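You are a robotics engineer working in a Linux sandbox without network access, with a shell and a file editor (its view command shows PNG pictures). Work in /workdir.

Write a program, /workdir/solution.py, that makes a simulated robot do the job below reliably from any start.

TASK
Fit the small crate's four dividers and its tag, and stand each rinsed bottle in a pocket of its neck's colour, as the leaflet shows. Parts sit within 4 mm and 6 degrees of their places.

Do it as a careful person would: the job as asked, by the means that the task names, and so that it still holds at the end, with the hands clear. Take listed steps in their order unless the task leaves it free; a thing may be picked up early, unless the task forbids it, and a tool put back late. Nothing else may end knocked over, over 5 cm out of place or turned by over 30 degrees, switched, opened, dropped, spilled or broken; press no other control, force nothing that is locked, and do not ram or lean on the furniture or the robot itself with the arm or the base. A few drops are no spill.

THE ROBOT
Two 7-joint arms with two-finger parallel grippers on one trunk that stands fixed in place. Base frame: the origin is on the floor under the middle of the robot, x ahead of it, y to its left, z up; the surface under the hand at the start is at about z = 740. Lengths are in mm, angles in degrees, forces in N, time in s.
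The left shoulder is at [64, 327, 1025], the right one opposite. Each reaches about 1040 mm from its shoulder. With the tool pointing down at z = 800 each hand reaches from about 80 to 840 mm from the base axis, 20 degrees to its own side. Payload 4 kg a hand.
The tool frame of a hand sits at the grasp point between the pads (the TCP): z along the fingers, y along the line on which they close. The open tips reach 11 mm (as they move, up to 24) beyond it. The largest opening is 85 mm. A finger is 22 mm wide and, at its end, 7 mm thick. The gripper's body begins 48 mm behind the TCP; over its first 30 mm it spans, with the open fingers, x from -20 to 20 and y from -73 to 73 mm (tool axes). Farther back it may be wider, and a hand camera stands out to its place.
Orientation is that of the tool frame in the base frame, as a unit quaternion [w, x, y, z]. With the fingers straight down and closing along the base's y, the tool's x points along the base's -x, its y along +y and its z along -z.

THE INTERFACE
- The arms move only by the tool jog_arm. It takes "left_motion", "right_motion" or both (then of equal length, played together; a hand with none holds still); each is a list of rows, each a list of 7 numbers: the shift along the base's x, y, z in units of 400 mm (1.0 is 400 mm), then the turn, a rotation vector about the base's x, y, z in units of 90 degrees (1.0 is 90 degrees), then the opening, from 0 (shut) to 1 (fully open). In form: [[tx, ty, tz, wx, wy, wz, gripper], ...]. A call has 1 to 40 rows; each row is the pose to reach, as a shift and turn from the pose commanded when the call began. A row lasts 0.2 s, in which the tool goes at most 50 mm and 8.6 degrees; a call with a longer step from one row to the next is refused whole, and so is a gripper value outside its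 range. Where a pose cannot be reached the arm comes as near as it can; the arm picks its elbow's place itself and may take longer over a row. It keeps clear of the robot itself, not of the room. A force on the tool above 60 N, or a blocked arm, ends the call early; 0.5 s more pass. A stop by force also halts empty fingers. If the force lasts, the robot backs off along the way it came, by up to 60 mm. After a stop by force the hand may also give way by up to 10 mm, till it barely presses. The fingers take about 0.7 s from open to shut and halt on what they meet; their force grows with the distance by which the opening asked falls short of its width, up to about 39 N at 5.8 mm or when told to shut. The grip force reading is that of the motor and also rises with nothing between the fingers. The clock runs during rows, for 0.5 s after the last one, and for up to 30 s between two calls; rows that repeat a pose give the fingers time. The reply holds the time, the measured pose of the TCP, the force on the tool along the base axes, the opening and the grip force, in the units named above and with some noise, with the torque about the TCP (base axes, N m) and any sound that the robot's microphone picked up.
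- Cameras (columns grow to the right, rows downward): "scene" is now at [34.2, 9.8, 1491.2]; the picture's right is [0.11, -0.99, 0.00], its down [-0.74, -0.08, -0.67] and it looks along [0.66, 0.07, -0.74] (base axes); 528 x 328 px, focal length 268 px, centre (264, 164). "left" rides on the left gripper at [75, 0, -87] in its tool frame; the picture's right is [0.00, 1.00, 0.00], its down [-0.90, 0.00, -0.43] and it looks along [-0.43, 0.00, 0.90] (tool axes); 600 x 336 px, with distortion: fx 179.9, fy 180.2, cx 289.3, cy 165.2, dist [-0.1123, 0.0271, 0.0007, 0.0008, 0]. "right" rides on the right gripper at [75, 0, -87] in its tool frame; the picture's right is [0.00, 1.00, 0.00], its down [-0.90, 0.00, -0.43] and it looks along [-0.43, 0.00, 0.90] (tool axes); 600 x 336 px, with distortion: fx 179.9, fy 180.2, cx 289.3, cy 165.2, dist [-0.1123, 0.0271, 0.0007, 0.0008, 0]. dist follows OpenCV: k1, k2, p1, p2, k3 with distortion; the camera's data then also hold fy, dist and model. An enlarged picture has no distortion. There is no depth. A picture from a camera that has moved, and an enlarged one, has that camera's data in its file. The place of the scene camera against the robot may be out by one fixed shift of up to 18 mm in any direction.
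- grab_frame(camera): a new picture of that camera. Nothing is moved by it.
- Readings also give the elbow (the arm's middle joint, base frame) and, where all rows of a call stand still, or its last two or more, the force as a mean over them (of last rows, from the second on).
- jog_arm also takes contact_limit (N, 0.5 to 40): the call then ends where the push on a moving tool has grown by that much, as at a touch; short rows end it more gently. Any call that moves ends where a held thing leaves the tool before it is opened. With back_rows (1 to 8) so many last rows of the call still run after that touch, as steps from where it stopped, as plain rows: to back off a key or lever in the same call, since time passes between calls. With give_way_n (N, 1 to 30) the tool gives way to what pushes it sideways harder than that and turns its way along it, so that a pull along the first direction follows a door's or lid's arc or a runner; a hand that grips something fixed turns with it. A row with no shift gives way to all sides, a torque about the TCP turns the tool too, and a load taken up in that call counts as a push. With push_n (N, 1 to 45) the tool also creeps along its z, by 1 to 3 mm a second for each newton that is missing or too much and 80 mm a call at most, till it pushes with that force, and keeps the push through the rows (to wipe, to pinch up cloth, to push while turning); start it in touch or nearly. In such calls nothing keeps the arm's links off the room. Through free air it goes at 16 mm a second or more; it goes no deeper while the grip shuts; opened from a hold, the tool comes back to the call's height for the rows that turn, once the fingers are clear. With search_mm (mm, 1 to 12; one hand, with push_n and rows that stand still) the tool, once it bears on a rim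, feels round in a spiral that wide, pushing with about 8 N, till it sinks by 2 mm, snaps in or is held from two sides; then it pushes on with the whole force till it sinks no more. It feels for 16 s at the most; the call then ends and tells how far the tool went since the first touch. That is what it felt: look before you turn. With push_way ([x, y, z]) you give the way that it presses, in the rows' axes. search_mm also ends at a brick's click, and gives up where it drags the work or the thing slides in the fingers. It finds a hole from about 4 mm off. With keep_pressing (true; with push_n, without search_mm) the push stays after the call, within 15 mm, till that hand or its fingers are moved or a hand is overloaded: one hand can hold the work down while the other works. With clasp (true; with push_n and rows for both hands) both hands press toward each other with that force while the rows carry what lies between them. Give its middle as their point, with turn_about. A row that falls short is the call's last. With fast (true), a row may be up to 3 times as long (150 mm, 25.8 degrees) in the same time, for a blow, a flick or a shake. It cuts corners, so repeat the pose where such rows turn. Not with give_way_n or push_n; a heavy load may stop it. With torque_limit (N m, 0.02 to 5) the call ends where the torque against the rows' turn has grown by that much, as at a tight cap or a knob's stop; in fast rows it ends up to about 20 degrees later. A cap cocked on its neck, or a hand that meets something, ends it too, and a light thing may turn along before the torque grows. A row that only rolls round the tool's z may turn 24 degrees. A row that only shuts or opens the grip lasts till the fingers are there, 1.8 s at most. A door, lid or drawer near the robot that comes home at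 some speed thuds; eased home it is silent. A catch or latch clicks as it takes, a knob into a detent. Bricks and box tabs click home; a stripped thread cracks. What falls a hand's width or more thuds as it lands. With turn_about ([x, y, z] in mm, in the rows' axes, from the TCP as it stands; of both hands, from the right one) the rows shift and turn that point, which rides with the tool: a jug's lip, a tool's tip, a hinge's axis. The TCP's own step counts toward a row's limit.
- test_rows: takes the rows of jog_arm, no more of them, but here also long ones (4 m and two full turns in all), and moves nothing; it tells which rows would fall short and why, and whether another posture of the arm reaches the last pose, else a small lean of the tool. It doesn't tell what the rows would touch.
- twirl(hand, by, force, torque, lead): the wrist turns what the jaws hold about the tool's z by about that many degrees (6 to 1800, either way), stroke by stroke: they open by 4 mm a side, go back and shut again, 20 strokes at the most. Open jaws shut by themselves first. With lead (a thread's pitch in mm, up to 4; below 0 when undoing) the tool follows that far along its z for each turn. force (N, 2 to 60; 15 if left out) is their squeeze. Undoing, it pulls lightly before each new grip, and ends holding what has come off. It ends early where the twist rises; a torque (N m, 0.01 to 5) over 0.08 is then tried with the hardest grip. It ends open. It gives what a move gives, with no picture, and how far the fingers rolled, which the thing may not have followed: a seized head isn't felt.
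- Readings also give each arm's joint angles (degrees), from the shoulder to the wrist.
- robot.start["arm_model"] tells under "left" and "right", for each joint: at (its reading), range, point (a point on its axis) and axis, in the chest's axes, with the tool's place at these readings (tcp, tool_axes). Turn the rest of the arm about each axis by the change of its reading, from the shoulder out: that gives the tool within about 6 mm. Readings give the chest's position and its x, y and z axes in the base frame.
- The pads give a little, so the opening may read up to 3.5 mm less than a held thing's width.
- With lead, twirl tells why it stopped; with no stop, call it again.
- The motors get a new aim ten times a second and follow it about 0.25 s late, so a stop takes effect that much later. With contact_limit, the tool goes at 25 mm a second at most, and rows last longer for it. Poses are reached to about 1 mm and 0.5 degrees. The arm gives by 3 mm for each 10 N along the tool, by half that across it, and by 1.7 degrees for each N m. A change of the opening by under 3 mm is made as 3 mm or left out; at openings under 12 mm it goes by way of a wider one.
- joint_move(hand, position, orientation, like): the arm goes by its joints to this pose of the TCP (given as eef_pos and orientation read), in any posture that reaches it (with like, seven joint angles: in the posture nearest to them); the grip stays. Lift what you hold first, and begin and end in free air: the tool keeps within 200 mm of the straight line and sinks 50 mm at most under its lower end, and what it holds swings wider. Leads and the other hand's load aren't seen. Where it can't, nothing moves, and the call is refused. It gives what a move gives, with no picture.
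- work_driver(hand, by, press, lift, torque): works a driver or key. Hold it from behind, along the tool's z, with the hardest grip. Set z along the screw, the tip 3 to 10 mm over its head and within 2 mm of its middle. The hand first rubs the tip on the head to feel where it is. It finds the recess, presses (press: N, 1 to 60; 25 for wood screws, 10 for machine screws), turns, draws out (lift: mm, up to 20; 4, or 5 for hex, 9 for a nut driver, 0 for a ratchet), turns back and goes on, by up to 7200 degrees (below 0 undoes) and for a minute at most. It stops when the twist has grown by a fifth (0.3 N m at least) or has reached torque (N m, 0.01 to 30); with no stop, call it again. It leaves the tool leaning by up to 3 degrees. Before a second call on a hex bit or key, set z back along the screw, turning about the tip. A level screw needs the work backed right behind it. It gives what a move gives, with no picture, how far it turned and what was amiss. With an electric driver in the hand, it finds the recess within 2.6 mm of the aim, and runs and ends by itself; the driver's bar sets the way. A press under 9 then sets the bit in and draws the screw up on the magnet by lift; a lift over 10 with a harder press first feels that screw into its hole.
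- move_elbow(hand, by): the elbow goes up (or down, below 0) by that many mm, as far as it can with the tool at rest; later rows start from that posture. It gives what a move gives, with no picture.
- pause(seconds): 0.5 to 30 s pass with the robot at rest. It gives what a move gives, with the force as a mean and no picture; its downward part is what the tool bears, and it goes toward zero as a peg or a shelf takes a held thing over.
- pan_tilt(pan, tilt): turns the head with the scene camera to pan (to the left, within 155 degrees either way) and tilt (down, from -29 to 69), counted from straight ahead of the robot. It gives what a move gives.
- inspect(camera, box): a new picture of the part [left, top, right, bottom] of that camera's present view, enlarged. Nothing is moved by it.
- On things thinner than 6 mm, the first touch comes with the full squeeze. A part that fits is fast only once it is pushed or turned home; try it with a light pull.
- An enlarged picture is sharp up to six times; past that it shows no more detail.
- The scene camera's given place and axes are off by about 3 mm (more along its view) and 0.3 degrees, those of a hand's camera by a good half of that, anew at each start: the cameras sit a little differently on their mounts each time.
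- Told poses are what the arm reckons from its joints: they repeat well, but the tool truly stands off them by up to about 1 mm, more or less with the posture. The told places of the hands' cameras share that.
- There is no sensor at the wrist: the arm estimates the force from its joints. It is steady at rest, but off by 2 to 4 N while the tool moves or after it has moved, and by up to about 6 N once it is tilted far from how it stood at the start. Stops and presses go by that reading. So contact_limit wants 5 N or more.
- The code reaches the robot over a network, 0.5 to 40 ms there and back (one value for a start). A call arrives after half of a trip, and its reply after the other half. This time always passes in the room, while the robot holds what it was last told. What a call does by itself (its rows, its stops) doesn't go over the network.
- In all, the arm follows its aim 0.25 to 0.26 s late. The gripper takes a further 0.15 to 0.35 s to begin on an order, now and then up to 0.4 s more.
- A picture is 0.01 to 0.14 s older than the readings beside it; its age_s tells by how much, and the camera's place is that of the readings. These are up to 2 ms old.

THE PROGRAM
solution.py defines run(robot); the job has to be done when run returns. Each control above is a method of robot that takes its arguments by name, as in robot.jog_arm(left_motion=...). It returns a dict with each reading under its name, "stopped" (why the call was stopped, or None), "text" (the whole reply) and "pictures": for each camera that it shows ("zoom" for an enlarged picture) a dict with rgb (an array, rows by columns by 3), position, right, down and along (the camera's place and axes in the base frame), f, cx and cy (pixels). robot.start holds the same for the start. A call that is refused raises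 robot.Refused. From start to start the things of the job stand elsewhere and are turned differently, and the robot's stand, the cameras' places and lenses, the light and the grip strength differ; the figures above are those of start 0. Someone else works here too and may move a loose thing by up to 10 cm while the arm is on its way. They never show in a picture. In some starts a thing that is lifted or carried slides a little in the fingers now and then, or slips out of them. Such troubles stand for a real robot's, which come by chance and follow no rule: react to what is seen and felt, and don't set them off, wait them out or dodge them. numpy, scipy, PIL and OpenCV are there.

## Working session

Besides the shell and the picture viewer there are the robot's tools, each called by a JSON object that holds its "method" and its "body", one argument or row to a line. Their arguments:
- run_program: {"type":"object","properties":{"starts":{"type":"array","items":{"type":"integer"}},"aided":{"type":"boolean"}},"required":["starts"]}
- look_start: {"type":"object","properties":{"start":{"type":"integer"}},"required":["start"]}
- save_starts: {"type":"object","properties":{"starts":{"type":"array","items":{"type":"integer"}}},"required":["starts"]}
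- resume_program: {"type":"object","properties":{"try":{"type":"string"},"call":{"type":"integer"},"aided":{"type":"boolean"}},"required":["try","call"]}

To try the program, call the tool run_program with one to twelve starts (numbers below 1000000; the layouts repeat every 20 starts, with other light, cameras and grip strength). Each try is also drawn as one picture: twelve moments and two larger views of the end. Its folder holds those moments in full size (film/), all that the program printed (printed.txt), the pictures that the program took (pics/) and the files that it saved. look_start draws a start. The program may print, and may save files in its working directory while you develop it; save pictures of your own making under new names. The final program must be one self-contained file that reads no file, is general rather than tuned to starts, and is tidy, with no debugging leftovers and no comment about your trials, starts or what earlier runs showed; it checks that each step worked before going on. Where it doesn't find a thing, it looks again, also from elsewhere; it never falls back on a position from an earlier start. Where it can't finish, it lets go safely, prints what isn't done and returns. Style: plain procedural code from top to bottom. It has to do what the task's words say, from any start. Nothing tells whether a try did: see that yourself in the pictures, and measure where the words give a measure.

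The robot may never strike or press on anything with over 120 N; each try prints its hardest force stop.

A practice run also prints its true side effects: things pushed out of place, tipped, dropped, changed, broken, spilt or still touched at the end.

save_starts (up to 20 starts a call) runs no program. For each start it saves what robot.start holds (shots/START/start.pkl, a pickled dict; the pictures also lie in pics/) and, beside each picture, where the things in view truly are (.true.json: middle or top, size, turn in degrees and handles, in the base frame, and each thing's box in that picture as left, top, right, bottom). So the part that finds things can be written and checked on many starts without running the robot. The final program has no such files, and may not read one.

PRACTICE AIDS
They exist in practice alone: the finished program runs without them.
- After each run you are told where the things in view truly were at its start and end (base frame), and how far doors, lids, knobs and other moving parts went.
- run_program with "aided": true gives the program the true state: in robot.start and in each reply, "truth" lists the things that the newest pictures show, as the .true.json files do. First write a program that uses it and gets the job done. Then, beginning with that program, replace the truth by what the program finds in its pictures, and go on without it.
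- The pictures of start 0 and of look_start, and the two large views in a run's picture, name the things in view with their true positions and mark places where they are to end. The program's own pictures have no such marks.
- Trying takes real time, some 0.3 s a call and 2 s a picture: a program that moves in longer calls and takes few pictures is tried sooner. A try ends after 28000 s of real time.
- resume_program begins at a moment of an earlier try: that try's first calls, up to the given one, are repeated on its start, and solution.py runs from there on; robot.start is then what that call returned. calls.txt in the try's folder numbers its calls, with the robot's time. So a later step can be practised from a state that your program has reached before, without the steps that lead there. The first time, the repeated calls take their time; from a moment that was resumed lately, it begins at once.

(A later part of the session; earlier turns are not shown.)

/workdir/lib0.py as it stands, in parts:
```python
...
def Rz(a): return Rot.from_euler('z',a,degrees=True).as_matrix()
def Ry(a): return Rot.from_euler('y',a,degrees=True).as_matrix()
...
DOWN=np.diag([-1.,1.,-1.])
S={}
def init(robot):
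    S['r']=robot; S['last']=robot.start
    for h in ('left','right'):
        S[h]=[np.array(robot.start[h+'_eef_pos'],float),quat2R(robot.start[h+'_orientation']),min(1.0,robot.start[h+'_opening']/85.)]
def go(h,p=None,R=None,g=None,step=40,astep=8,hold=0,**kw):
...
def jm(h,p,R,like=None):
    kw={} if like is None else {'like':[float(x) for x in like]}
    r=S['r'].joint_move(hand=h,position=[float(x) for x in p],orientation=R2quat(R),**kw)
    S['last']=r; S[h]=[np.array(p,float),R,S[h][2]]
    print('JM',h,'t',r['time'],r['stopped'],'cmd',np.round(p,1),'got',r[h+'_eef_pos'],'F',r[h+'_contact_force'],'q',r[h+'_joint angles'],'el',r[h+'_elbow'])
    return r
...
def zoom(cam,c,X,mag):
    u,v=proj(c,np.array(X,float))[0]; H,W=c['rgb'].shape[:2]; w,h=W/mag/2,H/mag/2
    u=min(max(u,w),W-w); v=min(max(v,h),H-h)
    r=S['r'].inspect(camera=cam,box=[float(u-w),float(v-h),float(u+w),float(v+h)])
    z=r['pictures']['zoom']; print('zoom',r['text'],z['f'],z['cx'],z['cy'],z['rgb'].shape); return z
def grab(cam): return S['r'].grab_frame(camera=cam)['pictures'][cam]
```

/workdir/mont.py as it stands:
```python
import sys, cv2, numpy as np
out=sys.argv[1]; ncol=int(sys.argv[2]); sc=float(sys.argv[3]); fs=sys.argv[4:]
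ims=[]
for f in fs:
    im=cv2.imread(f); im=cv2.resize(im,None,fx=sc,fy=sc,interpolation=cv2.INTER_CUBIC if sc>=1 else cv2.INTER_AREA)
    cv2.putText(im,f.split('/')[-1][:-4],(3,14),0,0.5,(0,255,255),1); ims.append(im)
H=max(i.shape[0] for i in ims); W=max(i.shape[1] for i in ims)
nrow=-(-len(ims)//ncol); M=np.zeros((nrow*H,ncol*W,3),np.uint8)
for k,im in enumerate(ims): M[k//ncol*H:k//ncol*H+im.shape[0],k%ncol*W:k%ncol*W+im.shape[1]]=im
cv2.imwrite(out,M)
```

```bash
cd /workdir; D=$(ls -d runs/* | tail -1); echo $D; cat $D/printed.txt | cut -c1-200; ls $D/pics/*.png | xargs -n1 basename | tr '\n' ' '
```

```text
runs/005_start0
JM left t 7.9 None cmd [ 480  200 1100] got [479.9, 200.1, 1099.8] F [-1.9, 1.4, -0.5] q [25.5, 17.4, 12.1, 75.9, -3.6, 87.2, -13.6] el [176.9, 280.0, 1425.9]
left t 11.5 cmd [625.6 201.2 930. ] got [625.8, 201.2, 929.6] F [-2.7, -0.3, 1.7] M [0.0, -0.54, 0.2] open 33.4 q [27.5, 43.7, 30.1, 67.2, -20.8, 74.1, -93.9]
  force [-2.8, -0.3, 1.7] moment [0.0, -0.54, 0.2] open 33.4 grip 0.1
left t 16.4 cmd [625.6 201.2 858. ] got [625.7, 201.2, 858.0] F [-2.8, -0.3, 0.7] M [-0.02, -0.32, 0.15] open 33.4 q [27.3, 47.9, 28.5, 73.1, -22.8, 64.4, -92.1]
left t 18.4 cmd [625.6 201.2 858. ] got [625.5, 201.4, 857.6] F [-2.7, -0.6, 1.4] M [0.23, -0.05, 0.35] open 14.4 q [27.4, 47.9, 28.5, 73.1, -22.8, 64.4, -92.3]
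  force [-2.5, -0.1, 1.4] moment [0.06, -0.16, 0.2] open 14.4 grip 38.5
left t 20.6 cmd [625.6 201.2 863. ] got [625.2, 201.6, 860.7] F [-0.7, 0.5, -2.7] M [0.0, 0.28, -0.02] open 14.4 q [27.2, 47.9, 28.5, 72.5, -22.6, 65.4, -92.2]
  force [-1.7, -1.2, -2.0] moment [0.16, 0.06, 0.17] open 14.4 grip 38.6
    small crate [763.0, 243.0, 802.0] -175.0 1
left t 23.1 cmd [555.9 195.1 863. ] got [555.9, 195.2, 863.0] F [-1.0, 0.4, -2.1] M [-0.25, 0.35, 0.07] open 14.4 q [32.0, 40.2, 28.7, 88.2, -21.9, 57.8, -92.0]
  force [-1.4, -1.0, -2.1] moment [-0.05, 0.38, 0.16] open 14.4 grip 38.6
    small crate [692.0, 236.0, 803.0] -175.0 1
left t 25.4 cmd [555.9 195.1 858. ] got [556.3, 194.6, 858.6] F [-3.0, -0.8, -0.6] M [-0.12, -0.15, 0.15] open 14.4 q [32.7, 40.2, 28.9, 89.2, -21.8, 56.0, -92.3]
left t 27.2 cmd [555.9 195.1 858. ] got [555.9, 194.7, 858.1] F [-1.5, -1.5, 1.7] M [0.26, -0.21, 0.03] open 33.8 q [32.4, 40.4, 28.8, 88.8, -21.8, 56.6, -92.3]
left t 28.3 cmd [555.9 195.1 950. ] got [555.8, 195.4, 950.3] F [-1.7, -1.1, 0.4] M [0.2, -0.17, 0.04] open 33.8 q [33.6, 34.1, 31.2, 81.4, -17.9, 69.6, -95.5]
    small crate [694.0, 236.0, 800.0] -175.0 0
left t 31.7 cmd [ 444.   63. 1000.] got [443.8, 63.3, 1000.1] F [-1.0, -0.3, 2.3] M [0.01, 0.07, 0.23] open 68.0 q [54.6, 14.6, 13.5, 102.4, 13.5, 49.5, -50.4]
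left t 34.8 cmd [ 507.  369. 1100.] got [507.4, 368.4, 1100.0] F [-2.3, -1.7, 1.7] M [0.2, -0.33, 0.14] open 68.0 q [12.6, 19.2, 26.3, 74.7, -8.3, 87.9, 12.8]
left t 37.3 cmd [ 507.  419. 1030.] got [507.1, 418.4, 1029.6] F [-3.9, -0.3, 0.4] M [0.04, -0.49, 0.19] open 68.0 q [6.7, 21.8, 26.4, 84.1, -9.7, 76.2, 20.5]
  force [-3.8, -0.4, 0.5] moment [0.04, -0.48, 0.19] open 68.0 grip 0.1
    orange-necked bottle [620.0, -345.0, 772.0] -82.0 90
    orange-necked bottle [507.0, 419.0, 854.0] 63.0 0
zoom 2.83 times; it has an f, cx and cy of its own 509.4 301.3 154.2 (332, 600, 3)
left t 42.6 cmd [507. 419. 950.] got [507.2, 419.1, 949.8] F [-3.5, 1.6, 2.6] M [-0.32, -0.41, 0.21] open 68.0 q [6.8, 26.0, 26.6, 93.7, -12.6, 63.2, 23.3]
left t 44.6 cmd [507. 419. 950.] got [507.1, 419.2, 949.9] F [-3.8, 2.1, 2.7] M [-0.42, -0.48, 0.26] open 37.6 q [6.7, 26.0, 26.5, 93.7, -12.7, 63.3, 23.4]
  force [-3.8, 2.1, 2.7] moment [-0.44, -0.48, 0.27] open 37.6 grip 38.5
left t 46.9 cmd [507. 419. 980.] got [507.2, 419.0, 980.1] F [-1.9, 0.4, -2.7] M [-0.08, -0.28, 0.07] open 37.6 q [7.0, 24.2, 26.9, 90.3, -11.4, 68.2, 22.3]
  force [-2.5, 0.5, -3.4] moment [-0.07, -0.4, 0.07] open 37.6 grip 38.0
    orange-necked bottle [620.0, -345.0, 772.0] -82.0 90
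    orange-necked bottle [507.0, 419.0, 884.0] 63.0 0
zoom 1.78 times; it has an f, cx and cy of its own 319.5 298.8 70.0 (332, 600, 3)
    orange-necked bottle [620.0, -345.0, 772.0] -82.0 90
    orange-necked bottle [507.0, 419.0, 884.0] 63.0 0
zoom 3.00 times; it has an f, cx and cy of its own 802.2 628.9 151.1 (328, 528, 3)
left t 49.5 cmd [467. 359. 980.] got [466.9, 359.5, 980.0] F [-1.2, 1.9, -1.2] M [-0.29, -0.04, 0.14] open 37.6 q [15.2, 17.8, 25.8, 99.4, -8.4, 64.5, 13.2]
  force [-0.3, 1.0, -1.9] moment [-0.11, 0.05, 0.18] open 37.6 grip 38.6
STOPPED stopped in row 1 (left hand): the force on the tool changed by as much as was asked; the commanded pose now lies on the row's line, as far along as the tool got
left t 53.2 cmd [467. 359. 945.] got [467.3, 359.7, 949.9] F [-2.1, -0.6, -1.8] M [0.17, -0.21, 0.14] open 37.6 q [14.4, 20.0, 25.0, 102.5, -9.6, 59.5, 14.3]
  force [-1.8, -0.6, -2.7] moment [0.17, -0.2, 0.16] open 37.6 grip 38.6
left t 56.5 cmd [467.3 359.7 949.9] got [466.8, 358.7, 950.0] F [-1.4, -1.2, 1.5] M [0.16, -0.23, 0.08] open 68.4 q [14.5, 19.9, 25.0, 102.6, -9.5, 59.5, 14.1]
left t 57.8 cmd [ 467.  359. 1050.] got [466.7, 358.3, 1050.3] F [0.3, 0.0, 0.7] M [0.07, 0.07, 0.1] open 68.4 q [15.3, 14.3, 25.3, 90.2, -6.2, 76.7, 10.9]
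    orange-necked bottle [620.0, -345.0, 772.0] -82.0 90
    orange-necked bottle [468.0, 359.0, 854.0] 63.0 0
JM right t 66.1 None cmd [ 539. -194. 1022.] got [538.9, -194.3, 1022.2] F [-1.8, -0.1, -0.2] q [17.8, 27.1, 3.6, 75.3, -1.8, 77.9, -6.1] el [243.9, -276.0, 1399.0]
right t 68.0 cmd [ 539. -194. 1022.] got [538.9, -194.3, 1022.2] F [-1.9, -0.2, -0.2] M [0.03, -0.15, 0.15] open 68.0 q [17.8, 27.1, 3.6, 75.3, -1.8, 77.9, -6.1]
zoom 1.49 times; it has an f, cx and cy of its own 267.6 293.0 278.8 (332, 600, 3)
right t 69.8 cmd [ 524. -194.  892.] got [523.9, -194.1, 892.0] F [-2.3, 0.2, -0.9] M [-0.07, -0.29, 0.11] open 68.4 q [18.0, 32.4, 2.9, 92.2, -2.0, 55.6, -6.2]
zoom 1.07 times; it has an f, cx and cy of its own 191.8 290.5 194.3 (332, 600, 3)
right t 71.2 cmd [ 613.9 -191.9  842. ] got [614.0, -192.2, 841.7] F [-2.0, 0.7, 0.8] M [-0.2, -0.34, 0.02] open 68.0 q [15.3, 46.3, 2.9, 75.2, -2.5, 58.9, -3.8]
  force [-2.1, 0.9, 0.9] moment [-0.23, -0.38, 0.03] open 68.4 grip 0.0
right t 75.9 cmd [ 613.9 -191.9  775. ] got [613.6, -192.1, 774.7] F [-0.5, -0.6, 0.5] M [-0.03, -0.12, 0.08] open 68.0 q [15.2, 51.7, 2.6, 78.1, -2.7, 50.5, -3.6]
right t 77.7 cmd [ 613.9 -191.9  775. ] got [614.0, -192.3, 775.2] F [-1.7, 0.9, 1.2] M [-0.17, -0.32, -0.05] open 58.5 q [15.2, 51.6, 2.6, 78.4, -2.7, 50.2, -3.6]
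  force [-1.6, 0.9, 1.1] moment [-0.16, -0.32, -0.05] open 58.5 grip 38.3
right t 80.8 cmd [ 613.9 -191.9  972. ] got [613.1, -192.0, 971.3] F [-1.9, 0.2, -4.8] M [-0.07, -0.19, 0.15] open 58.5 q [15.3, 38.9, 2.9, 64.2, -1.9, 77.0, -4.4]
  force [-1.2, -0.1, -3.8] moment [-0.06, -0.21, 0.08] open 58.5 grip 38.4
    green-necked bottle [599.0, -193.0, 969.0] 98.0 90
    green-necked bottle [847.0, 444.0, 854.0] -62.0 0
right t 85.3 cmd [ 560. -150. 1000.] got [559.8, -149.8, 999.5] F [-1.7, 0.3, -4.4] M [0.0, -0.41, 0.11] open 58.5 q [9.5, 34.1, -18.9, 69.8, 10.7, 78.1, 70.1]
  force [-1.4, 0.7, -4.3] moment [0.01, -0.23, 0.09] open 58.5 grip 37.9
    green-necked bottle [562.0, -163.0, 997.0] -172.0 90
    green-necked bottle [847.0, 444.0, 854.0] -62.0 0
zoom 2.50 times; it has an f, cx and cy of its own 668.9 59.5 209.8 (328, 528, 3)
right t 89.8 cmd [ 613.9 -191.9  972. ] got [613.9, -191.8, 971.8] F [-1.3, 1.0, -3.8] M [-0.43, -0.15, 0.05] open 58.5 q [14.9, 39.1, 2.3, 63.8, -1.6, 77.4, -4.5]
STOPPED stopped in row 5 (right hand): the force on the tool changed by as much as was asked; the commanded pose now lies on the row's line, as far along as the tool got
right t 98.7 cmd [ 613.9 -191.9  772. ] got [614.2, -191.9, 774.7] F [-2.3, 0.7, -1.3] M [-0.06, -0.22, 0.2] open 58.5 q [14.8, 51.7, 1.8, 78.1, -2.0, 50.5, -4.5]
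right t 100.4 cmd [ 614.2 -191.9  774.7] got [614.2, -191.9, 774.7] F [-2.6, 0.4, 1.2] M [-0.02, -0.31, 0.15] open 68.0 q [14.8, 51.7, 1.8, 78.1, -2.0, 50.5, -4.5]
right t 102.2 cmd [ 613.9 -191.9  972. ] got [613.4, -191.8, 972.2] F [-1.8, -0.5, 0.1] M [0.07, -0.27, 0.21] open 68.0 q [14.8, 38.9, 2.0, 64.1, -1.4, 77.1, -5.1]
    green-necked bottle [600.0, -193.0, 772.0] 98.0 90
    green-necked bottle [847.0, 444.0, 854.0] -62.0 0
000_left.png 000_right.png 000_scene.png 012_scene.png 015_scene.png 019_scene.png 025_left.png 026_zoom.png 029_left.png 035_left.png 036_zoom.png 037_scene.png 038_zoom.png 046_scene.png 050_right.png 051_zoom.png 053_right.png 054_zoom.png 059_right.png 065_right.png 069_scene.png 070_zoom.png 076_scene.png 
```

```bash
cd /workdir
P=runs/005_start0/pics; python3 mont.py v/a.png 3 1 $P/025_left.png $P/026_zoom.png $P/029_left.png $P/035_left.png $P/036_zoom.png $P/038_zoom.png $P/051_zoom.png $P/054_zoom.png $P/059_right.png $P/065_right.png $P/070_zoom.png $P/050_right.png
```

```text
(no output)
```

View /workdir/v/a.png

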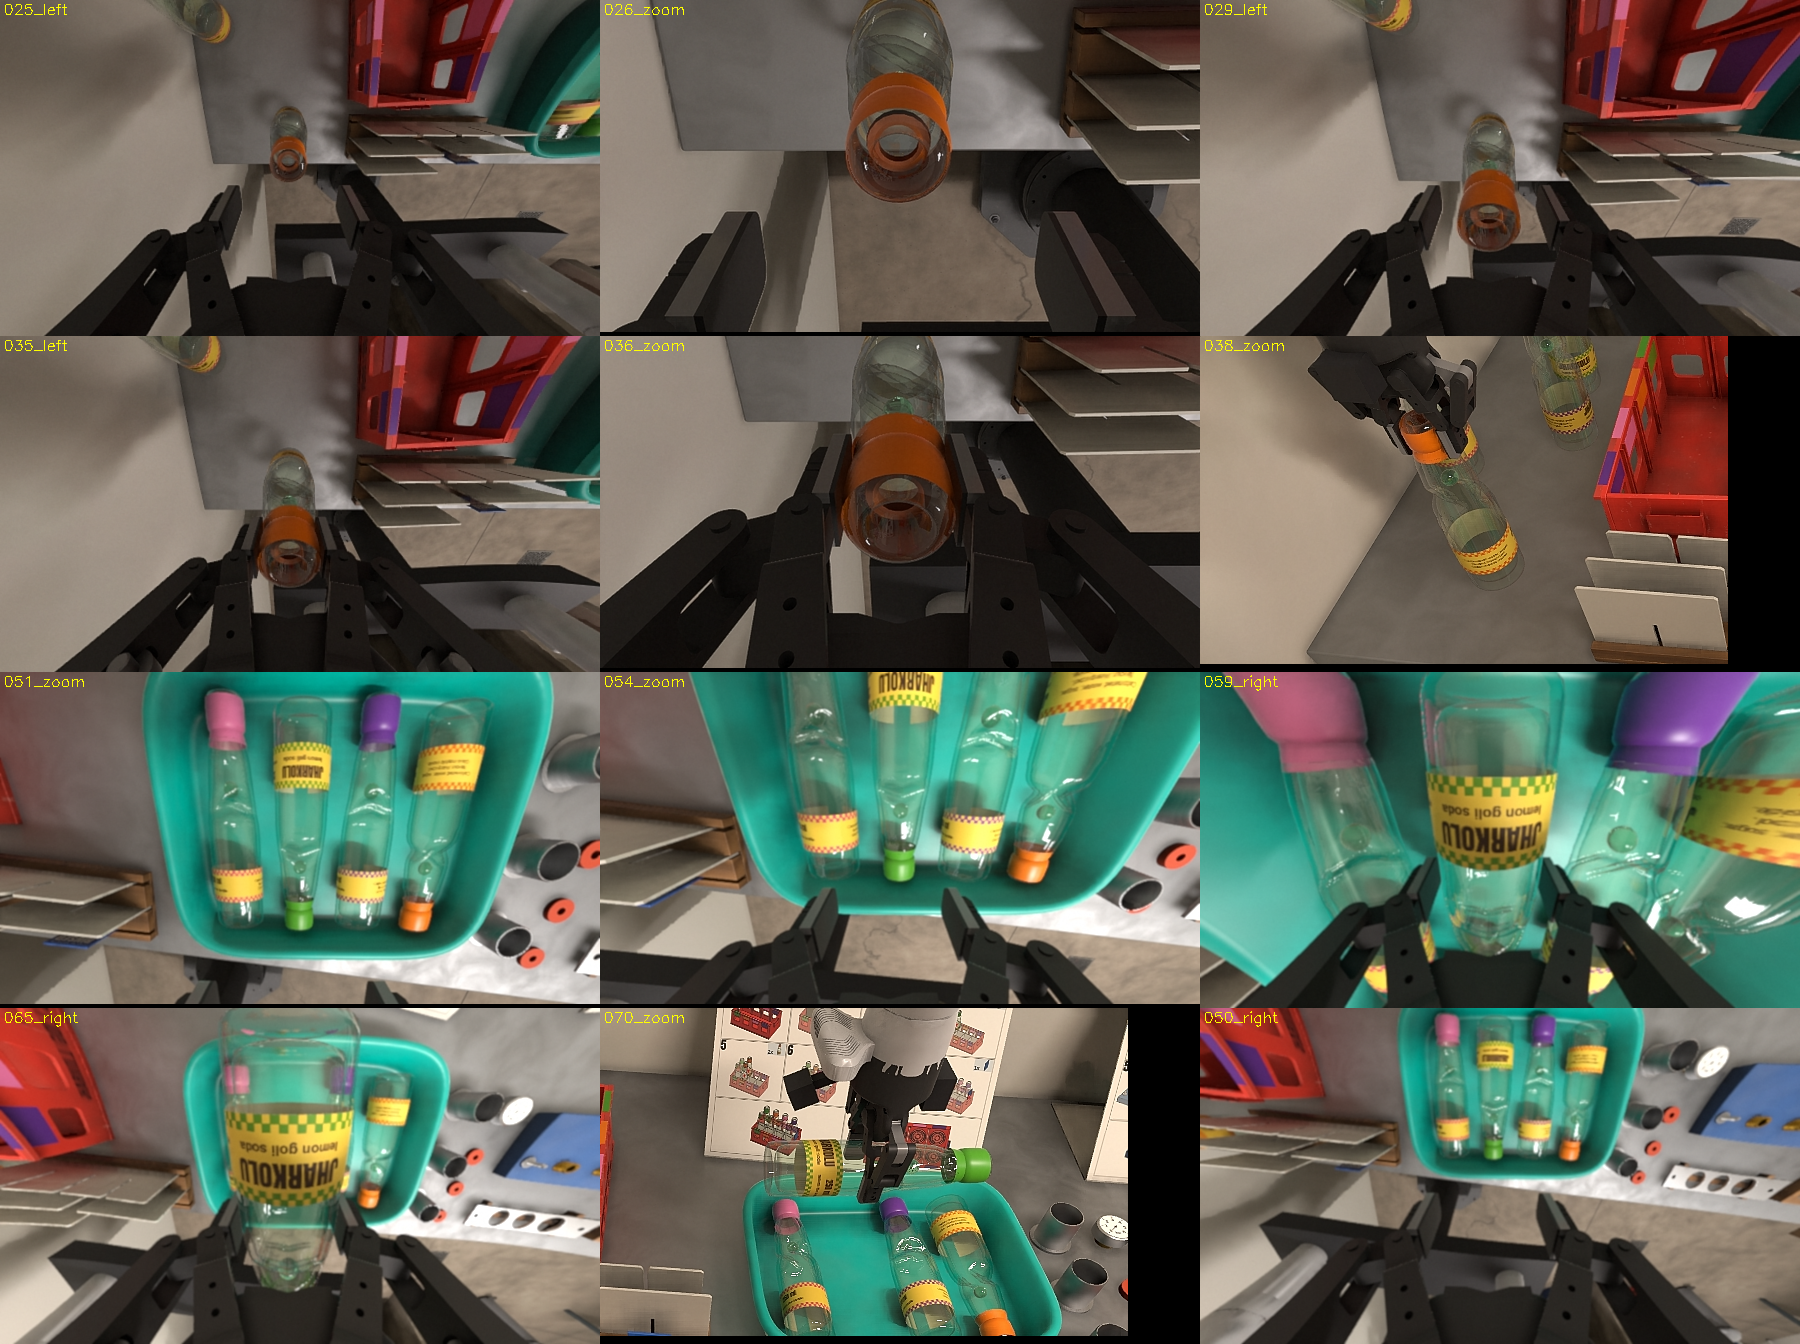

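```bash
cd /workdir; cat >> lib0.py <<'EOF'
def weigh(h):
    r=S['r'].pause(seconds=1.0); print('  force',r[h+'_contact_force'],'moment',r[h+'_moment'],'open',r[h+'_opening'],'grip',r[h+'_grasp_force'],'pose',r[h+'_eef_pos'],r[h+'_orientation'])
def truth(cam,names):
    r=S['r'].grab_frame(camera=cam)
    for t in r['truth']:
        if any(t['name'].startswith(n) for n in names): print('   ',t['name'],t['centre'],t.get('yaw'),t.get('tilt'),t.get('foot_top_z'))
    return r['pictures'][cam]
def frame(z,x):
    z=np.array(z,float)/np.linalg.norm(z); x=np.array(x,float); x=x-z*(x@z); x/=np.linalg.norm(x); return np.stack([x,np.cross(z,x),z],1)
EOF
cat lib0.py > solution.py; cat >> solution.py <<'EOF'
def run(robot):
    init(robot)
    FWD=Rz(180)@DOWN; ez=np.array([0,0,1.])
    jm('right',[420,-400,1120],FWD,[0,20,0,80,0,80,0])
    robot.pan_tilt(pan=10,tilt=40)
    P=np.array([450,-30,1100.]); v=np.array([428,0,-376.])
    jm('left',P,frame([0,-1,0],np.cross(v,[0,-1,0])*-1),[0,20,0,120,60,60,0])
    R=S['left'][1]; print(R)
    for k,g in ((0,1),(90,1),(90,0.45),(90,0)):
        go('left',R=R@Rz(k),g=g,hold=4); weigh('left'); c=grab('scene'); zoom('scene',c,P+[0,90,0],2.5)
    jm('left',[332,67,1000],FWD@Rz(90),[50,20,0,80,0,80,50])
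    robot.pan_tilt(pan=5,tilt=58)
    C=np.array([489,67,0.]); ex=Rz(-87)[:,0]; ey=Rz(-87)[:,1]; C=C-4.5*ex
    sg=1
    def tool(yaw): return frame(-ez,Rz(yaw)[:,0])
    print(S['left'][1])
    Y=0 if S['left'][1][1,0]<0 else 180
    G=np.array([332,67,0.])
    go('left',G+900*ez,tool(-89+Y),0.3,hold=3); weigh('left'); c=grab('left'); zoom('left',c,G+858*ez,2)
    go('left',G+858*ez,contact_limit=8); go('left',g=0,hold=2); weigh('left')
    go('left',G+985*ez); weigh('left'); c=truth('left',['long']);  zoom('left',c,G+960*ez,3)
    go('left',C+985*ez,tool(-87+Y),hold=2); weigh('left'); c=truth('left',['long','small c']); c=truth('scene',[]); zoom('scene',c,C+880*ez,2.5)
    go('left',C+850*ez,contact_limit=8); weigh('left'); c=truth('left',['long','small c'])
    go('left',g=0.3,hold=2); go('left',C+950*ez); c=truth('left',['long','small c'])
    G=np.array([299,-13,0.]); d=Rz(-89)[:,0]*30
    go('left',G+d+900*ez,tool(-89+Y),0.3,hold=3)
    go('left',G+d+858*ez,contact_limit=8); go('left',g=0,hold=2); weigh('left')
    go('left',G+d+985*ez); weigh('left'); c=truth('left',['short'])
    a=90 if Y==0 else -90
    d=Rz(-87+a)[:,0]*30
    go('left',C+d+69*ex+985*ez,tool(-87+Y+a),hold=2); c=truth('left',['short'])
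    go('left',C+d+69*ex+850*ez,contact_limit=8); weigh('left'); c=truth('left',['long','short','small c'])
    go('left',g=0.3,hold=2); go('left',C+950*ez); c=truth('left',['long','short','small c']);zoom('left',c,C+69*ex+860*ez,3)
    go('left',[420,250,1120],FWD)
    # tag by its edges, right hand
    G=np.array([265,-14,815.]); R=Rz(1)@Ry(-20)@FWD
    go('right',G-R[:,2]*250,R,0.8); go('right',G-R[:,2]*60,hold=2); c=grab('right'); zoom('right',c,G,3)
    go('right',G,contact_limit=8); weigh('right'); go('right',g=0,hold=3); weigh('right')
    go('right',G+150*ez); weigh('right'); c=truth('right',['crate tag']); zoom('right',c,G+130*ez,2)
    H=C+146.3*ex; R=Rz(93)@Ry(-20)@FWD
    go('right',[300,-100,965]); go('right',H+940*ez+40*ex,R,hold=2); c=truth('right',['crate tag','small c']); zoom('right',c,H+840*ez,3)
    go('right',H+920*ez,hold=2); c=truth('right',['crate tag','small c']); zoom('right',c,H+840*ez,3)
    go('right',H+850*ez,contact_limit=6); weigh('right'); c=truth('right',['crate tag','small c']); zoom('right',c,H+840*ez,2)
    go('right',g=0.8,hold=2); go('right',H+950*ez+100*ex,hold=2); c=truth('right',['crate tag','small c']); zoom('right',c,H+840*ez,2)
    go('right',H+900*ez+130*ex,Rz(93)@Ry(-65)@FWD,hold=2); c=truth('right',['crate tag','small c']); zoom('right',c,H+830*ez,2.5)
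EOF
```

```text
(no output)
```

{"method": "run_program", "body": {
  "starts": [7],
  "aided": true
}}

```text
start 7: the program ran to its end; ended at 122 s after 90 calls; force stops 0; side effects: none; picture: runs/006_start7/film.png
truly, at the start (base frame, mm): small crate middle [489.0, 67.0, 800.0], turned -87.0 degrees; long divider middle [332.0, 67.0, 803.0], turned -89.0 degrees; short divider middle [296.0, 147.0, 803.0], turned -89.0 degrees; short divider middle [299.0, -13.0, 803.0], turned -89.0 degrees; short divider middle [262.0, 146.0, 803.0], turned -89.0 degrees; crate tag middle [265.0, -14.0, 785.0], turned -89.0 degrees; green-necked bottle middle [426.0, -266.0, 772.0], turned 97.0 degrees; green-necked bottle middle [390.0, 302.0, 854.0], turned -44.0 degrees; orange-necked bottle middle [444.0, -417.0, 772.0], turned -83.0 degrees; orange-necked bottle middle [273.0, 287.0, 854.0], turned -126.0 degrees; pink-necked bottle middle [424.0, -189.0, 772.0], turned 97.0 degrees; pink-necked bottle middle [573.0, 347.0, 854.0], turned -35.0 degrees; purple-necked bottle middle [443.0, -340.0, 772.0], turned 97.0 degrees; purple-necked bottle middle [273.0, 398.0, 854.0], turned -109.0 degrees; small tub middle [434.0, -303.0, 775.0], turned -83.0 degrees; divider rack middle [298.0, 67.0, 753.0], turned -89.0 degrees
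truly, at the end (base frame, mm): small crate middle [488.0, 74.0, 800.0], turned -87.0 degrees; long divider middle [487.0, 78.0, 801.0], turned -87.0 degrees; short divider middle [296.0, 147.0, 803.0], turned -89.0 degrees; short divider middle [490.0, 9.0, 801.0], turned 3.0 degrees; short divider middle [262.0, 146.0, 803.0], turned -89.0 degrees; crate tag middle [497.0, -159.0, 778.0], turned 1.0 degrees; green-necked bottle middle [426.0, -266.0, 772.0], turned 97.0 degrees; green-necked bottle middle [390.0, 302.0, 854.0], turned -44.0 degrees; orange-necked bottle middle [444.0, -417.0, 772.0], turned -83.0 degrees; orange-necked bottle middle [273.0, 287.0, 854.0], turned -126.0 degrees; pink-necked bottle middle [424.0, -189.0, 772.0], turned 97.0 degrees; pink-necked bottle middle [573.0, 347.0, 854.0], turned -35.0 degrees; purple-necked bottle middle [443.0, -340.0, 772.0], turned 97.0 degrees; purple-necked bottle middle [273.0, 398.0, 854.0], turned -109.0 degrees; small tub middle [434.0, -303.0, 775.0], turned -83.0 degrees; leaflet middle [727.0, -286.0, 873.0], turned -89.0 degrees
600, 3)
right t 107.6 cmd [ 300. -100.  965.] got [299.4, -99.4, 964.0] F [-0.1, -0.7, -1.6] M [0.13, -0.03, 0.12] open 50.2 q [-54.0, -10.7, -100.8, 123.8, 6.2, 40.5, -51.4]
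right t 111.7 cmd [ 498.5 -114.6  940. ] got [498.2, -113.7, 939.6] F [-0.2, 0.2, -2.1] M [-0.05, -0.08, -0.04] open 50.2 q [-146.9, -30.3, -146.6, 94.7, -40.5, 65.4, 108.9]
    small crate [488.0, 74.0, 800.0] -87.0 0 [740.0, 860.0]
    crate tag [498.0, -114.0, 910.0] 3.0 0 [873.0, 948.0]
zoom 2.82 times; it has an f, cx and cy of its own 508.0 300.8 212.0 (332, 600, 3)
right t 113.0 cmd [496.4 -74.6 920. ] got [495.7, -73.8, 919.3] F [0.1, 0.8, -1.4] M [-0.07, -0.2, 0.1] open 50.2 q [-142.7, -32.9, -147.0, 94.7, -43.0, 62.1, 106.4]
    small crate [488.0, 74.0, 800.0] -87.0 0 [740.0, 860.0]
    crate tag [496.0, -74.0, 890.0] 3.0 0 [852.0, 927.0]
zoom 2.82 times; it has an f, cx and cy of its own 507.0 299.9 97.6 (332, 600, 3)
STOPPED stopped in row 1 (right hand): the force on the tool changed by as much as was asked; the commanded pose now lies on the row's line, as far along as the tool got
right t 114.5 cmd [496.4 -74.6 850. ] got [496.8, -73.5, 909.0] F [-1.0, 0.6, -1.5] M [-0.14, -0.23, 0.04] open 50.2 q [-142.6, -33.9, -146.9, 95.3, -44.1, 61.1, 107.7]
  force [-0.1, 1.1, -2.5] moment [-0.09, -0.11, 0.08] open 50.2 grip 42.7 pose [495.9, -73.6, 908.9] [-0.125, 0.678, 0.714, 0.12]
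    small crate [488.0, 74.0, 800.0] -87.0 0 [740.0, 860.0]
    crate tag [496.0, -74.0, 880.0] 3.0 0 [842.0, 917.0]
zoom 1.79 times; it has an f, cx and cy of its own 321.9 300.9 115.2 (332, 600, 3)
right t 117.8 cmd [496.8 -73.5 909. ] got [495.9, -73.6, 908.9] F [0.0, 1.1, -2.6] M [-0.1, -0.1, 0.09] open 68.8 q [-142.6, -33.8, -146.9, 95.5, -44.2, 61.1, 107.8]
right t 119.4 cmd [ 501.7 -174.5  950. ] got [501.3, -174.5, 950.2] F [1.3, -0.5, -3.1] M [0.22, 0.27, 0.04] open 68.8 q [-149.9, -30.1, -139.7, 95.2, -41.5, 70.6, 117.4]
    small crate [488.0, 74.0, 800.0] -87.0 0 [740.0, 860.0]
    crate tag [497.0, -159.0, 778.0] 1.0 151 [744.0, 811.0]
zoom 1.75 times; it has an f, cx and cy of its own 315.6 301.6 298.1 (332, 600, 3)
right t 121.5 cmd [ 503.2 -204.4  900. ] got [502.8, -204.7, 900.1] F [-1.4, -0.1, -3.7] M [0.72, 0.0, -0.27] open 68.8 q [-175.4, -57.2, -137.0, 98.0, -74.2, 108.5, 162.0]
    small crate [488.0, 74.0, 800.0] -87.0 0 [740.0, 860.0]
    crate tag [497.0, -159.0, 778.0] 1.0 151 [744.0, 811.0]
zoom 2.31 times; it has an f, cx and cy of its own 415.0 298.7 211.3 (332, 600, 3)
```

```bash
cd /workdir; D=$(ls -d runs/* | tail -1); echo $D; grep -v '^zoom' $D/printed.txt | sed 's/ q \[.*//; s/the force on the tool changed.*/force/' | cut -c1-170; ls $D/pics/*.png | xargs -n1 basename | tr '\n' ' '
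```

```text
runs/006_start7
JM right t 7.1 None cmd [ 420 -400 1120] got [419.6, -400.1, 1120.0] F [-0.1, -1.0, 0.0]
JM left t 13.1 stopped (left hand): the arm was blocked; the commanded pose is now the measured one cmd [ 450.  -30. 1100.] got [403.6, -133.0, 1069.2] F [-1.0, 2.7, -1.0
[[ 0.65999455 -0.75127039  0.        ]
 [ 0.          0.         -1.        ]
 [ 0.75127039  0.65999455  0.        ]]
left t 14.6 cmd [ 450.  -30. 1100.] got [403.6, -133.0, 1069.2] F [-1.1, 2.8, -0.8] M [-0.08, 0.14, 0.42] open 85.1
  force [-0.9, 2.8, -0.8] moment [-0.07, 0.14, 0.39] open 85.1 grip 0.2 pose [403.6, -133.0, 1069.2] [-0.476, -0.542, 0.611, -0.326]
left t 19.9 cmd [ 450.  -30. 1100.] got [403.8, -132.9, 1069.6] F [-2.0, 2.2, 2.5] M [0.28, 0.09, 0.36] open 85.1
  force [-1.9, 2.0, 2.7] moment [0.31, 0.1, 0.36] open 85.1 grip 0.1 pose [403.8, -132.9, 1069.5] [0.096, -0.152, 0.769, -0.614]
left t 23.8 cmd [ 450.  -30. 1100.] got [403.8, -132.9, 1069.5] F [-1.8, 2.1, 2.5] M [0.3, 0.09, 0.35] open 38.0
  force [-1.9, 2.0, 2.5] moment [0.3, 0.09, 0.35] open 38.0 grip 0.2 pose [403.8, -132.9, 1069.5] [0.096, -0.152, 0.769, -0.614]
left t 27.5 cmd [ 450.  -30. 1100.] got [403.8, -132.9, 1069.5] F [-2.1, 2.1, 2.5] M [0.29, 0.08, 0.38] open 0.0
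  force [-2.0, 1.9, 2.7] moment [0.32, 0.1, 0.37] open 0.0 grip 34.5 pose [403.8, -132.9, 1069.5] [0.096, -0.152, 0.769, -0.614]
JM left t 34.9 None cmd [ 332   67 1000] got [331.7, 66.8, 1000.1] F [1.6, -1.3, -0.3]
[[ 9.9579925e-17 -1.0000000e+00  0.0000000e+00]
 [-1.0000000e+00 -9.9579925e-17  0.0000000e+00]
 [ 0.0000000e+00  0.0000000e+00 -1.0000000e+00]]
left t 37.9 cmd [332.  67. 900.] got [332.0, 67.3, 899.8] F [-0.7, -0.7, 1.2] M [0.06, -0.04, 0.14] open 25.8
  force [-0.5, -0.4, 1.2] moment [0.03, -0.02, 0.14] open 25.8 grip 0.1 pose [332.0, 67.3, 899.8] [0.001, 0.712, -0.702, -0.001]
left t 41.7 cmd [332.  67. 858.] got [332.0, 67.0, 858.0] F [-0.1, -0.8, 2.3] M [0.14, 0.05, 0.21] open 25.8
left t 43.4 cmd [332.  67. 858.] got [332.0, 67.1, 858.0] F [-0.3, -0.4, 2.5] M [0.09, 0.03, 0.23] open 3.0
  force [-0.4, -0.6, 2.5] moment [0.13, 0.04, 0.23] open 2.7 grip 38.4 pose [332.0, 67.1, 858.0] [0.0, 0.713, -0.702, -0.001]
left t 46.4 cmd [332.  67. 985.] got [331.7, 67.4, 985.6] F [0.4, 0.5, -0.8] M [-0.08, 0.12, 0.03] open 2.7
  force [0.5, 0.5, -1.0] moment [-0.06, 0.13, 0.03] open 2.7 grip 38.3 pose [331.8, 67.3, 985.4] [0.0, 0.713, -0.702, -0.001]
    long divider [332.0, 68.0, 923.0] -89.0 0 [868.0, 979.0]
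left t 49.7 cmd [488.8  71.5 985. ] got [489.0, 71.4, 984.8] F [-0.8, 0.6, 0.0] M [-0.22, -0.03, -0.07] open 2.7
  force [-0.7, 0.5, 0.0] moment [-0.2, -0.03, -0.07] open 2.7 grip 37.9 pose [488.7, 71.4, 984.9] [-0.002, 0.726, -0.688, -0.001]
    small crate [489.0, 67.0, 800.0] -87.0 0 [740.0, 860.0]
    long divider [489.0, 72.0, 923.0] -87.0 0 [867.0, 978.0]
STOPPED stopped in row 4 (left hand): force
left t 57.2 cmd [488.8  71.5 850. ] got [489.4, 71.1, 862.9] F [-0.6, 0.0, 1.9] M [-0.28, 0.04, 0.2] open 2.7
  force [-0.8, -0.2, 1.6] moment [-0.23, 0.05, 0.18] open 2.7 grip 37.8 pose [489.3, 71.3, 862.9] [-0.001, 0.726, -0.688, 0.0]
    small crate [489.0, 67.0, 800.0] -87.0 0 [740.0, 860.0]
    long divider [489.0, 72.0, 801.0] -87.0 0 [746.0, 856.0]
left t 60.3 cmd [489.4  71.1 862.9] got [489.3, 71.3, 862.9] F [-0.6, -0.2, 1.7] M [-0.14, 0.04, 0.19] open 25.8
left t 61.5 cmd [488.8  71.5 950. ] got [487.9, 71.9, 950.5] F [0.0, 0.1, -1.3] M [0.0, -0.01, -0.01] open 25.8
    small crate [489.0, 67.0, 800.0] -87.0 0 [740.0, 860.0]
    long divider [489.0, 72.0, 801.0] -87.0 0 [746.0, 856.0]
left t 63.9 cmd [299.5 -43.  900. ] got [298.7, -42.6, 899.8] F [0.3, -1.2, 1.2] M [0.22, -0.02, 0.07] open 25.8
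left t 66.1 cmd [299.5 -43.  858. ] got [298.7, -42.5, 857.7] F [-1.6, -0.2, 1.6] M [0.06, -0.23, 0.21] open 25.8
left t 67.8 cmd [299.5 -43.  858. ] got [298.7, -42.5, 857.9] F [-1.3, -0.3, 1.6] M [0.06, -0.25, 0.22] open 2.7
  force [-1.3, -0.2, 1.6] moment [0.05, -0.26, 0.22] open 2.7 grip 37.5 pose [298.7, -42.5, 857.9] [-0.002, 0.714, -0.7, 0.0]
left t 71.4 cmd [299.5 -43.  985. ] got [299.6, -42.8, 983.9] F [-0.1, 0.1, 0.0] M [-0.05, -0.08, 0.01] open 2.7
  force [-0.1, 0.0, 0.0] moment [-0.04, -0.08, 0.01] open 2.7 grip 37.0 pose [299.7, -42.9, 984.1] [0.0, 0.714, -0.7, -0.001]
    short divider [296.0, 147.0, 803.0] -89.0 0 [748.0, 858.0]
    short divider [299.0, -14.0, 929.0] -89.0 0 [874.0, 984.0]
    short divider [262.0, 146.0, 803.0] -89.0 0 [748.0, 858.0]
left t 77.0 cmd [522.3   4.2 985. ] got [521.9, 4.2, 985.1] F [0.2, -0.3, -1.3] M [0.02, -0.12, -0.05] open 2.7
    short divider [296.0, 147.0, 803.0] -89.0 0 [748.0, 858.0]
    short divider [493.0, 3.0, 930.0] 3.0 0 [875.0, 985.0]
    short divider [262.0, 146.0, 803.0] -89.0 0 [748.0, 858.0]
STOPPED stopped in row 4 (left hand): force
left t 83.2 cmd [522.3   4.2 850. ] got [522.6, 4.2, 855.9] F [-0.6, 0.6, 1.6] M [-0.18, -0.03, 0.21] open 2.7
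  force [-0.3, 0.6, 1.3] moment [-0.17, -0.03, 0.19] open 2.7 grip 37.7 pose [521.8, 4.2, 856.0] [0.002, 1.0, 0.025, 0.0]
    small crate [489.0, 67.0, 800.0] -87.0 0 [740.0, 860.0]
    long divider [489.0, 72.0, 801.0] -87.0 0 [746.0, 856.0]
    short divider [296.0, 147.0, 803.0] -89.0 0 [748.0, 858.0]
    short divider [492.0, 2.0, 801.0] 3.0 0 [746.0, 856.0]
    short divider [262.0, 146.0, 803.0] -89.0 0 [748.0, 858.0]
left t 86.3 cmd [522.6   4.2 855.9] got [521.8, 4.2, 856.0] F [-0.2, 0.5, 1.1] M [-0.16, -0.05, 0.19] open 25.8
left t 87.8 cmd [488.8  71.5 950. ] got [487.9, 72.0, 950.4] F [-0.8, 0.1, 0.2] M [0.03, -0.03, -0.05] open 25.8
    small crate [488.0, 74.0, 800.0] -87.0 0 [740.0, 860.0]
    long divider [487.0, 78.0, 801.0] -87.0 0 [746.0, 856.0]
    short divider [296.0, 147.0, 803.0] -89.0 0 [748.0, 858.0]
    short divider [490.0, 9.0, 801.0] 3.0 0 [746.0, 856.0]
    short divider [262.0, 146.0, 803.0] -89.0 0 [748.0, 858.0]
left t 89.8 cmd [ 420.  250. 1120.] got [419.0, 250.2, 1119.9] F [0.6, 0.5, 0.9] M [-0.17, 0.1, -0.04] open 25.8
right t 93.5 cmd [ 179.5  -15.5 1049.9] got [179.5, -14.0, 1049.8] F [1.1, 0.7, 0.0] M [-0.04, -0.01, 0.12] open 68.4
right t 95.4 cmd [244.5 -14.4 871.4] got [244.2, -13.6, 871.3] F [1.0, -0.2, -2.3] M [-0.11, -0.14, 0.19] open 68.4
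right t 98.6 cmd [265. -14. 815.] got [264.4, -12.9, 814.6] F [-0.6, 0.7, -0.4] M [-0.07, -0.18, 0.12] open 68.4
  force [-0.6, 0.4, -0.5] moment [-0.05, -0.2, 0.11] open 68.4 grip 0.0 pose [264.5, -12.9, 814.5] [-0.001, 0.984, 0.008, 0.176]
right t 102.0 cmd [265. -14. 815.] got [264.5, -12.9, 814.7] F [-0.6, 0.5, -0.5] M [-0.06, -0.19, 0.12] open 50.2
  force [-0.6, 0.4, -0.4] moment [-0.06, -0.18, 0.11] open 50.2 grip 42.0 pose [264.5, -12.9, 814.7] [-0.001, 0.984, 0.008, 0.176]
right t 104.9 cmd [265. -14. 965.] got [264.2, -13.6, 964.7] F [0.3, -0.8, -1.8] M [0.15, -0.14, 0.04] open 50.2
  force [0.6, -1.1, -1.0] moment [0.2, -0.1, 0.06] open 50.2 grip 42.5 pose [264.4, -13.6, 964.5] [-0.001, 0.985, 0.009, 0.174]
    crate tag [265.0, -14.0, 935.0] -89.0 0 [898.0, 973.0]
right t 107.6 cmd [ 300. -100.  965.] got [299.4, -99.4, 964.0] F [-0.1, -0.7, -1.6] M [0.13, -0.03, 0.12] open 50.2
right t 111.7 cmd [ 498.5 -114.6  940. ] got [498.2, -113.7, 939.6] F [-0.2, 0.2, -2.1] M [-0.05, -0.08, -0.04] open 50.2
    small crate [488.0, 74.0, 800.0] -87.0 0 [740.0, 860.0]
    crate tag [498.0, -114.0, 910.0] 3.0 0 [873.0, 948.0]
right t 113.0 cmd [496.4 -74.6 920. ] got [495.7, -73.8, 919.3] F [0.1, 0.8, -1.4] M [-0.07, -0.2, 0.1] open 50.2
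    small crate [488.0, 74.0, 800.0] -87.0 0 [740.0, 860.0]
    crate tag [496.0, -74.0, 890.0] 3.0 0 [852.0, 927.0]
STOPPED stopped in row 1 (right hand): force
right t 114.5 cmd [496.4 -74.6 850. ] got [496.8, -73.5, 909.0] F [-1.0, 0.6, -1.5] M [-0.14, -0.23, 0.04] open 50.2
  force [-0.1, 1.1, -2.5] moment [-0.09, -0.11, 0.08] open 50.2 grip 42.7 pose [495.9, -73.6, 908.9] [-0.125, 0.678, 0.714, 0.12]
    small crate [488.0, 74.0, 800.0] -87.0 0 [740.0, 860.0]
    crate tag [496.0, -74.0, 880.0] 3.0 0 [842.0, 917.0]
right t 117.8 cmd [496.8 -73.5 909. ] got [495.9, -73.6, 908.9] F [0.0, 1.1, -2.6] M [-0.1, -0.1, 0.09] open 68.8
right t 119.4 cmd [ 501.7 -174.5  950. ] got [501.3, -174.5, 950.2] F [1.3, -0.5, -3.1] M [0.22, 0.27, 0.04] open 68.8
    small crate [488.0, 74.0, 800.0] -87.0 0 [740.0, 860.0]
    crate tag [497.0, -159.0, 778.0] 1.0 151 [744.0, 811.0]
right t 121.5 cmd [ 503.2 -204.4  900. ] got [502.8, -204.7, 900.1] F [-1.4, -0.1, -3.7] M [0.72, 0.0, -0.27] open 68.8
    small crate [488.0, 74.0, 800.0] -87.0 0 [740.0, 860.0]
    crate tag [497.0, -159.0, 778.0] 1.0 151 [744.0, 811.0]
000_left.png 000_right.png 000_scene.png 008_scene.png 009_zoom.png 013_scene.png 014_zoom.png 017_scene.png 018_zoom.png 021_scene.png 022_zoom.png 028_left.png 029_zoom.png 037_left.png 038_zoom.png 041_left.png 042_scene.png 043_zoom.png 047_left.png 050_left.png 059_left.png 062_left.png 066_left.png 069_left.png 070_zoom.png 076_right.png 077_zoom.png 085_right.png 086_zoom.png 090_right.png 091_zoom.png 093_right.png 094_zoom.png 098_right.png 099_zoom.png 102_right.png 103_zoom.png 106_right.png 107_zoom.png 
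```

```bash
cd /workdir; P=runs/006_start7/pics; python3 mont.py v/a.png 3 1 $P/008_scene.png $P/009_zoom.png $P/014_zoom.png $P/018_zoom.png $P/022_zoom.png $P/029_zoom.png $P/038_zoom.png $P/041_left.png $P/043_zoom.png $P/070_zoom.png $P/086_zoom.png $P/091_zoom.png $P/094_zoom.png $P/099_zoom.png $P/107_zoom.png; grep JM runs/006_start7/printed.txt | cut -c1-300
```

```text
JM right t 7.1 None cmd [ 420 -400 1120] got [419.6, -400.1, 1120.0] F [-0.1, -1.0, 0.0] q [-12.8, 7.1, -1.8, 85.2, 0.2, 87.6, 11.1] el [109.8, -347.0, 1442.0]
JM left t 13.1 stopped (left hand): the arm was blocked; the commanded pose is now the measured one cmd [ 450.  -30. 1100.] got [403.6, -133.0, 1069.2] F [-1.0, 2.7, -1.0] q [-16.1, 54.6, -72.6, 99.5, -28.7, 30.4, 88.4] el [384.1, 434.1, 1272.8]
JM left t 34.9 None cmd [ 332   67 1000] got [331.7, 66.8, 1000.1] F [1.6, -1.3, -0.3] q [28.7, 13.4, -18.8, 100.9, 4.7, 66.3, 41.0] el [145.8, 289.0, 1435.0]
```

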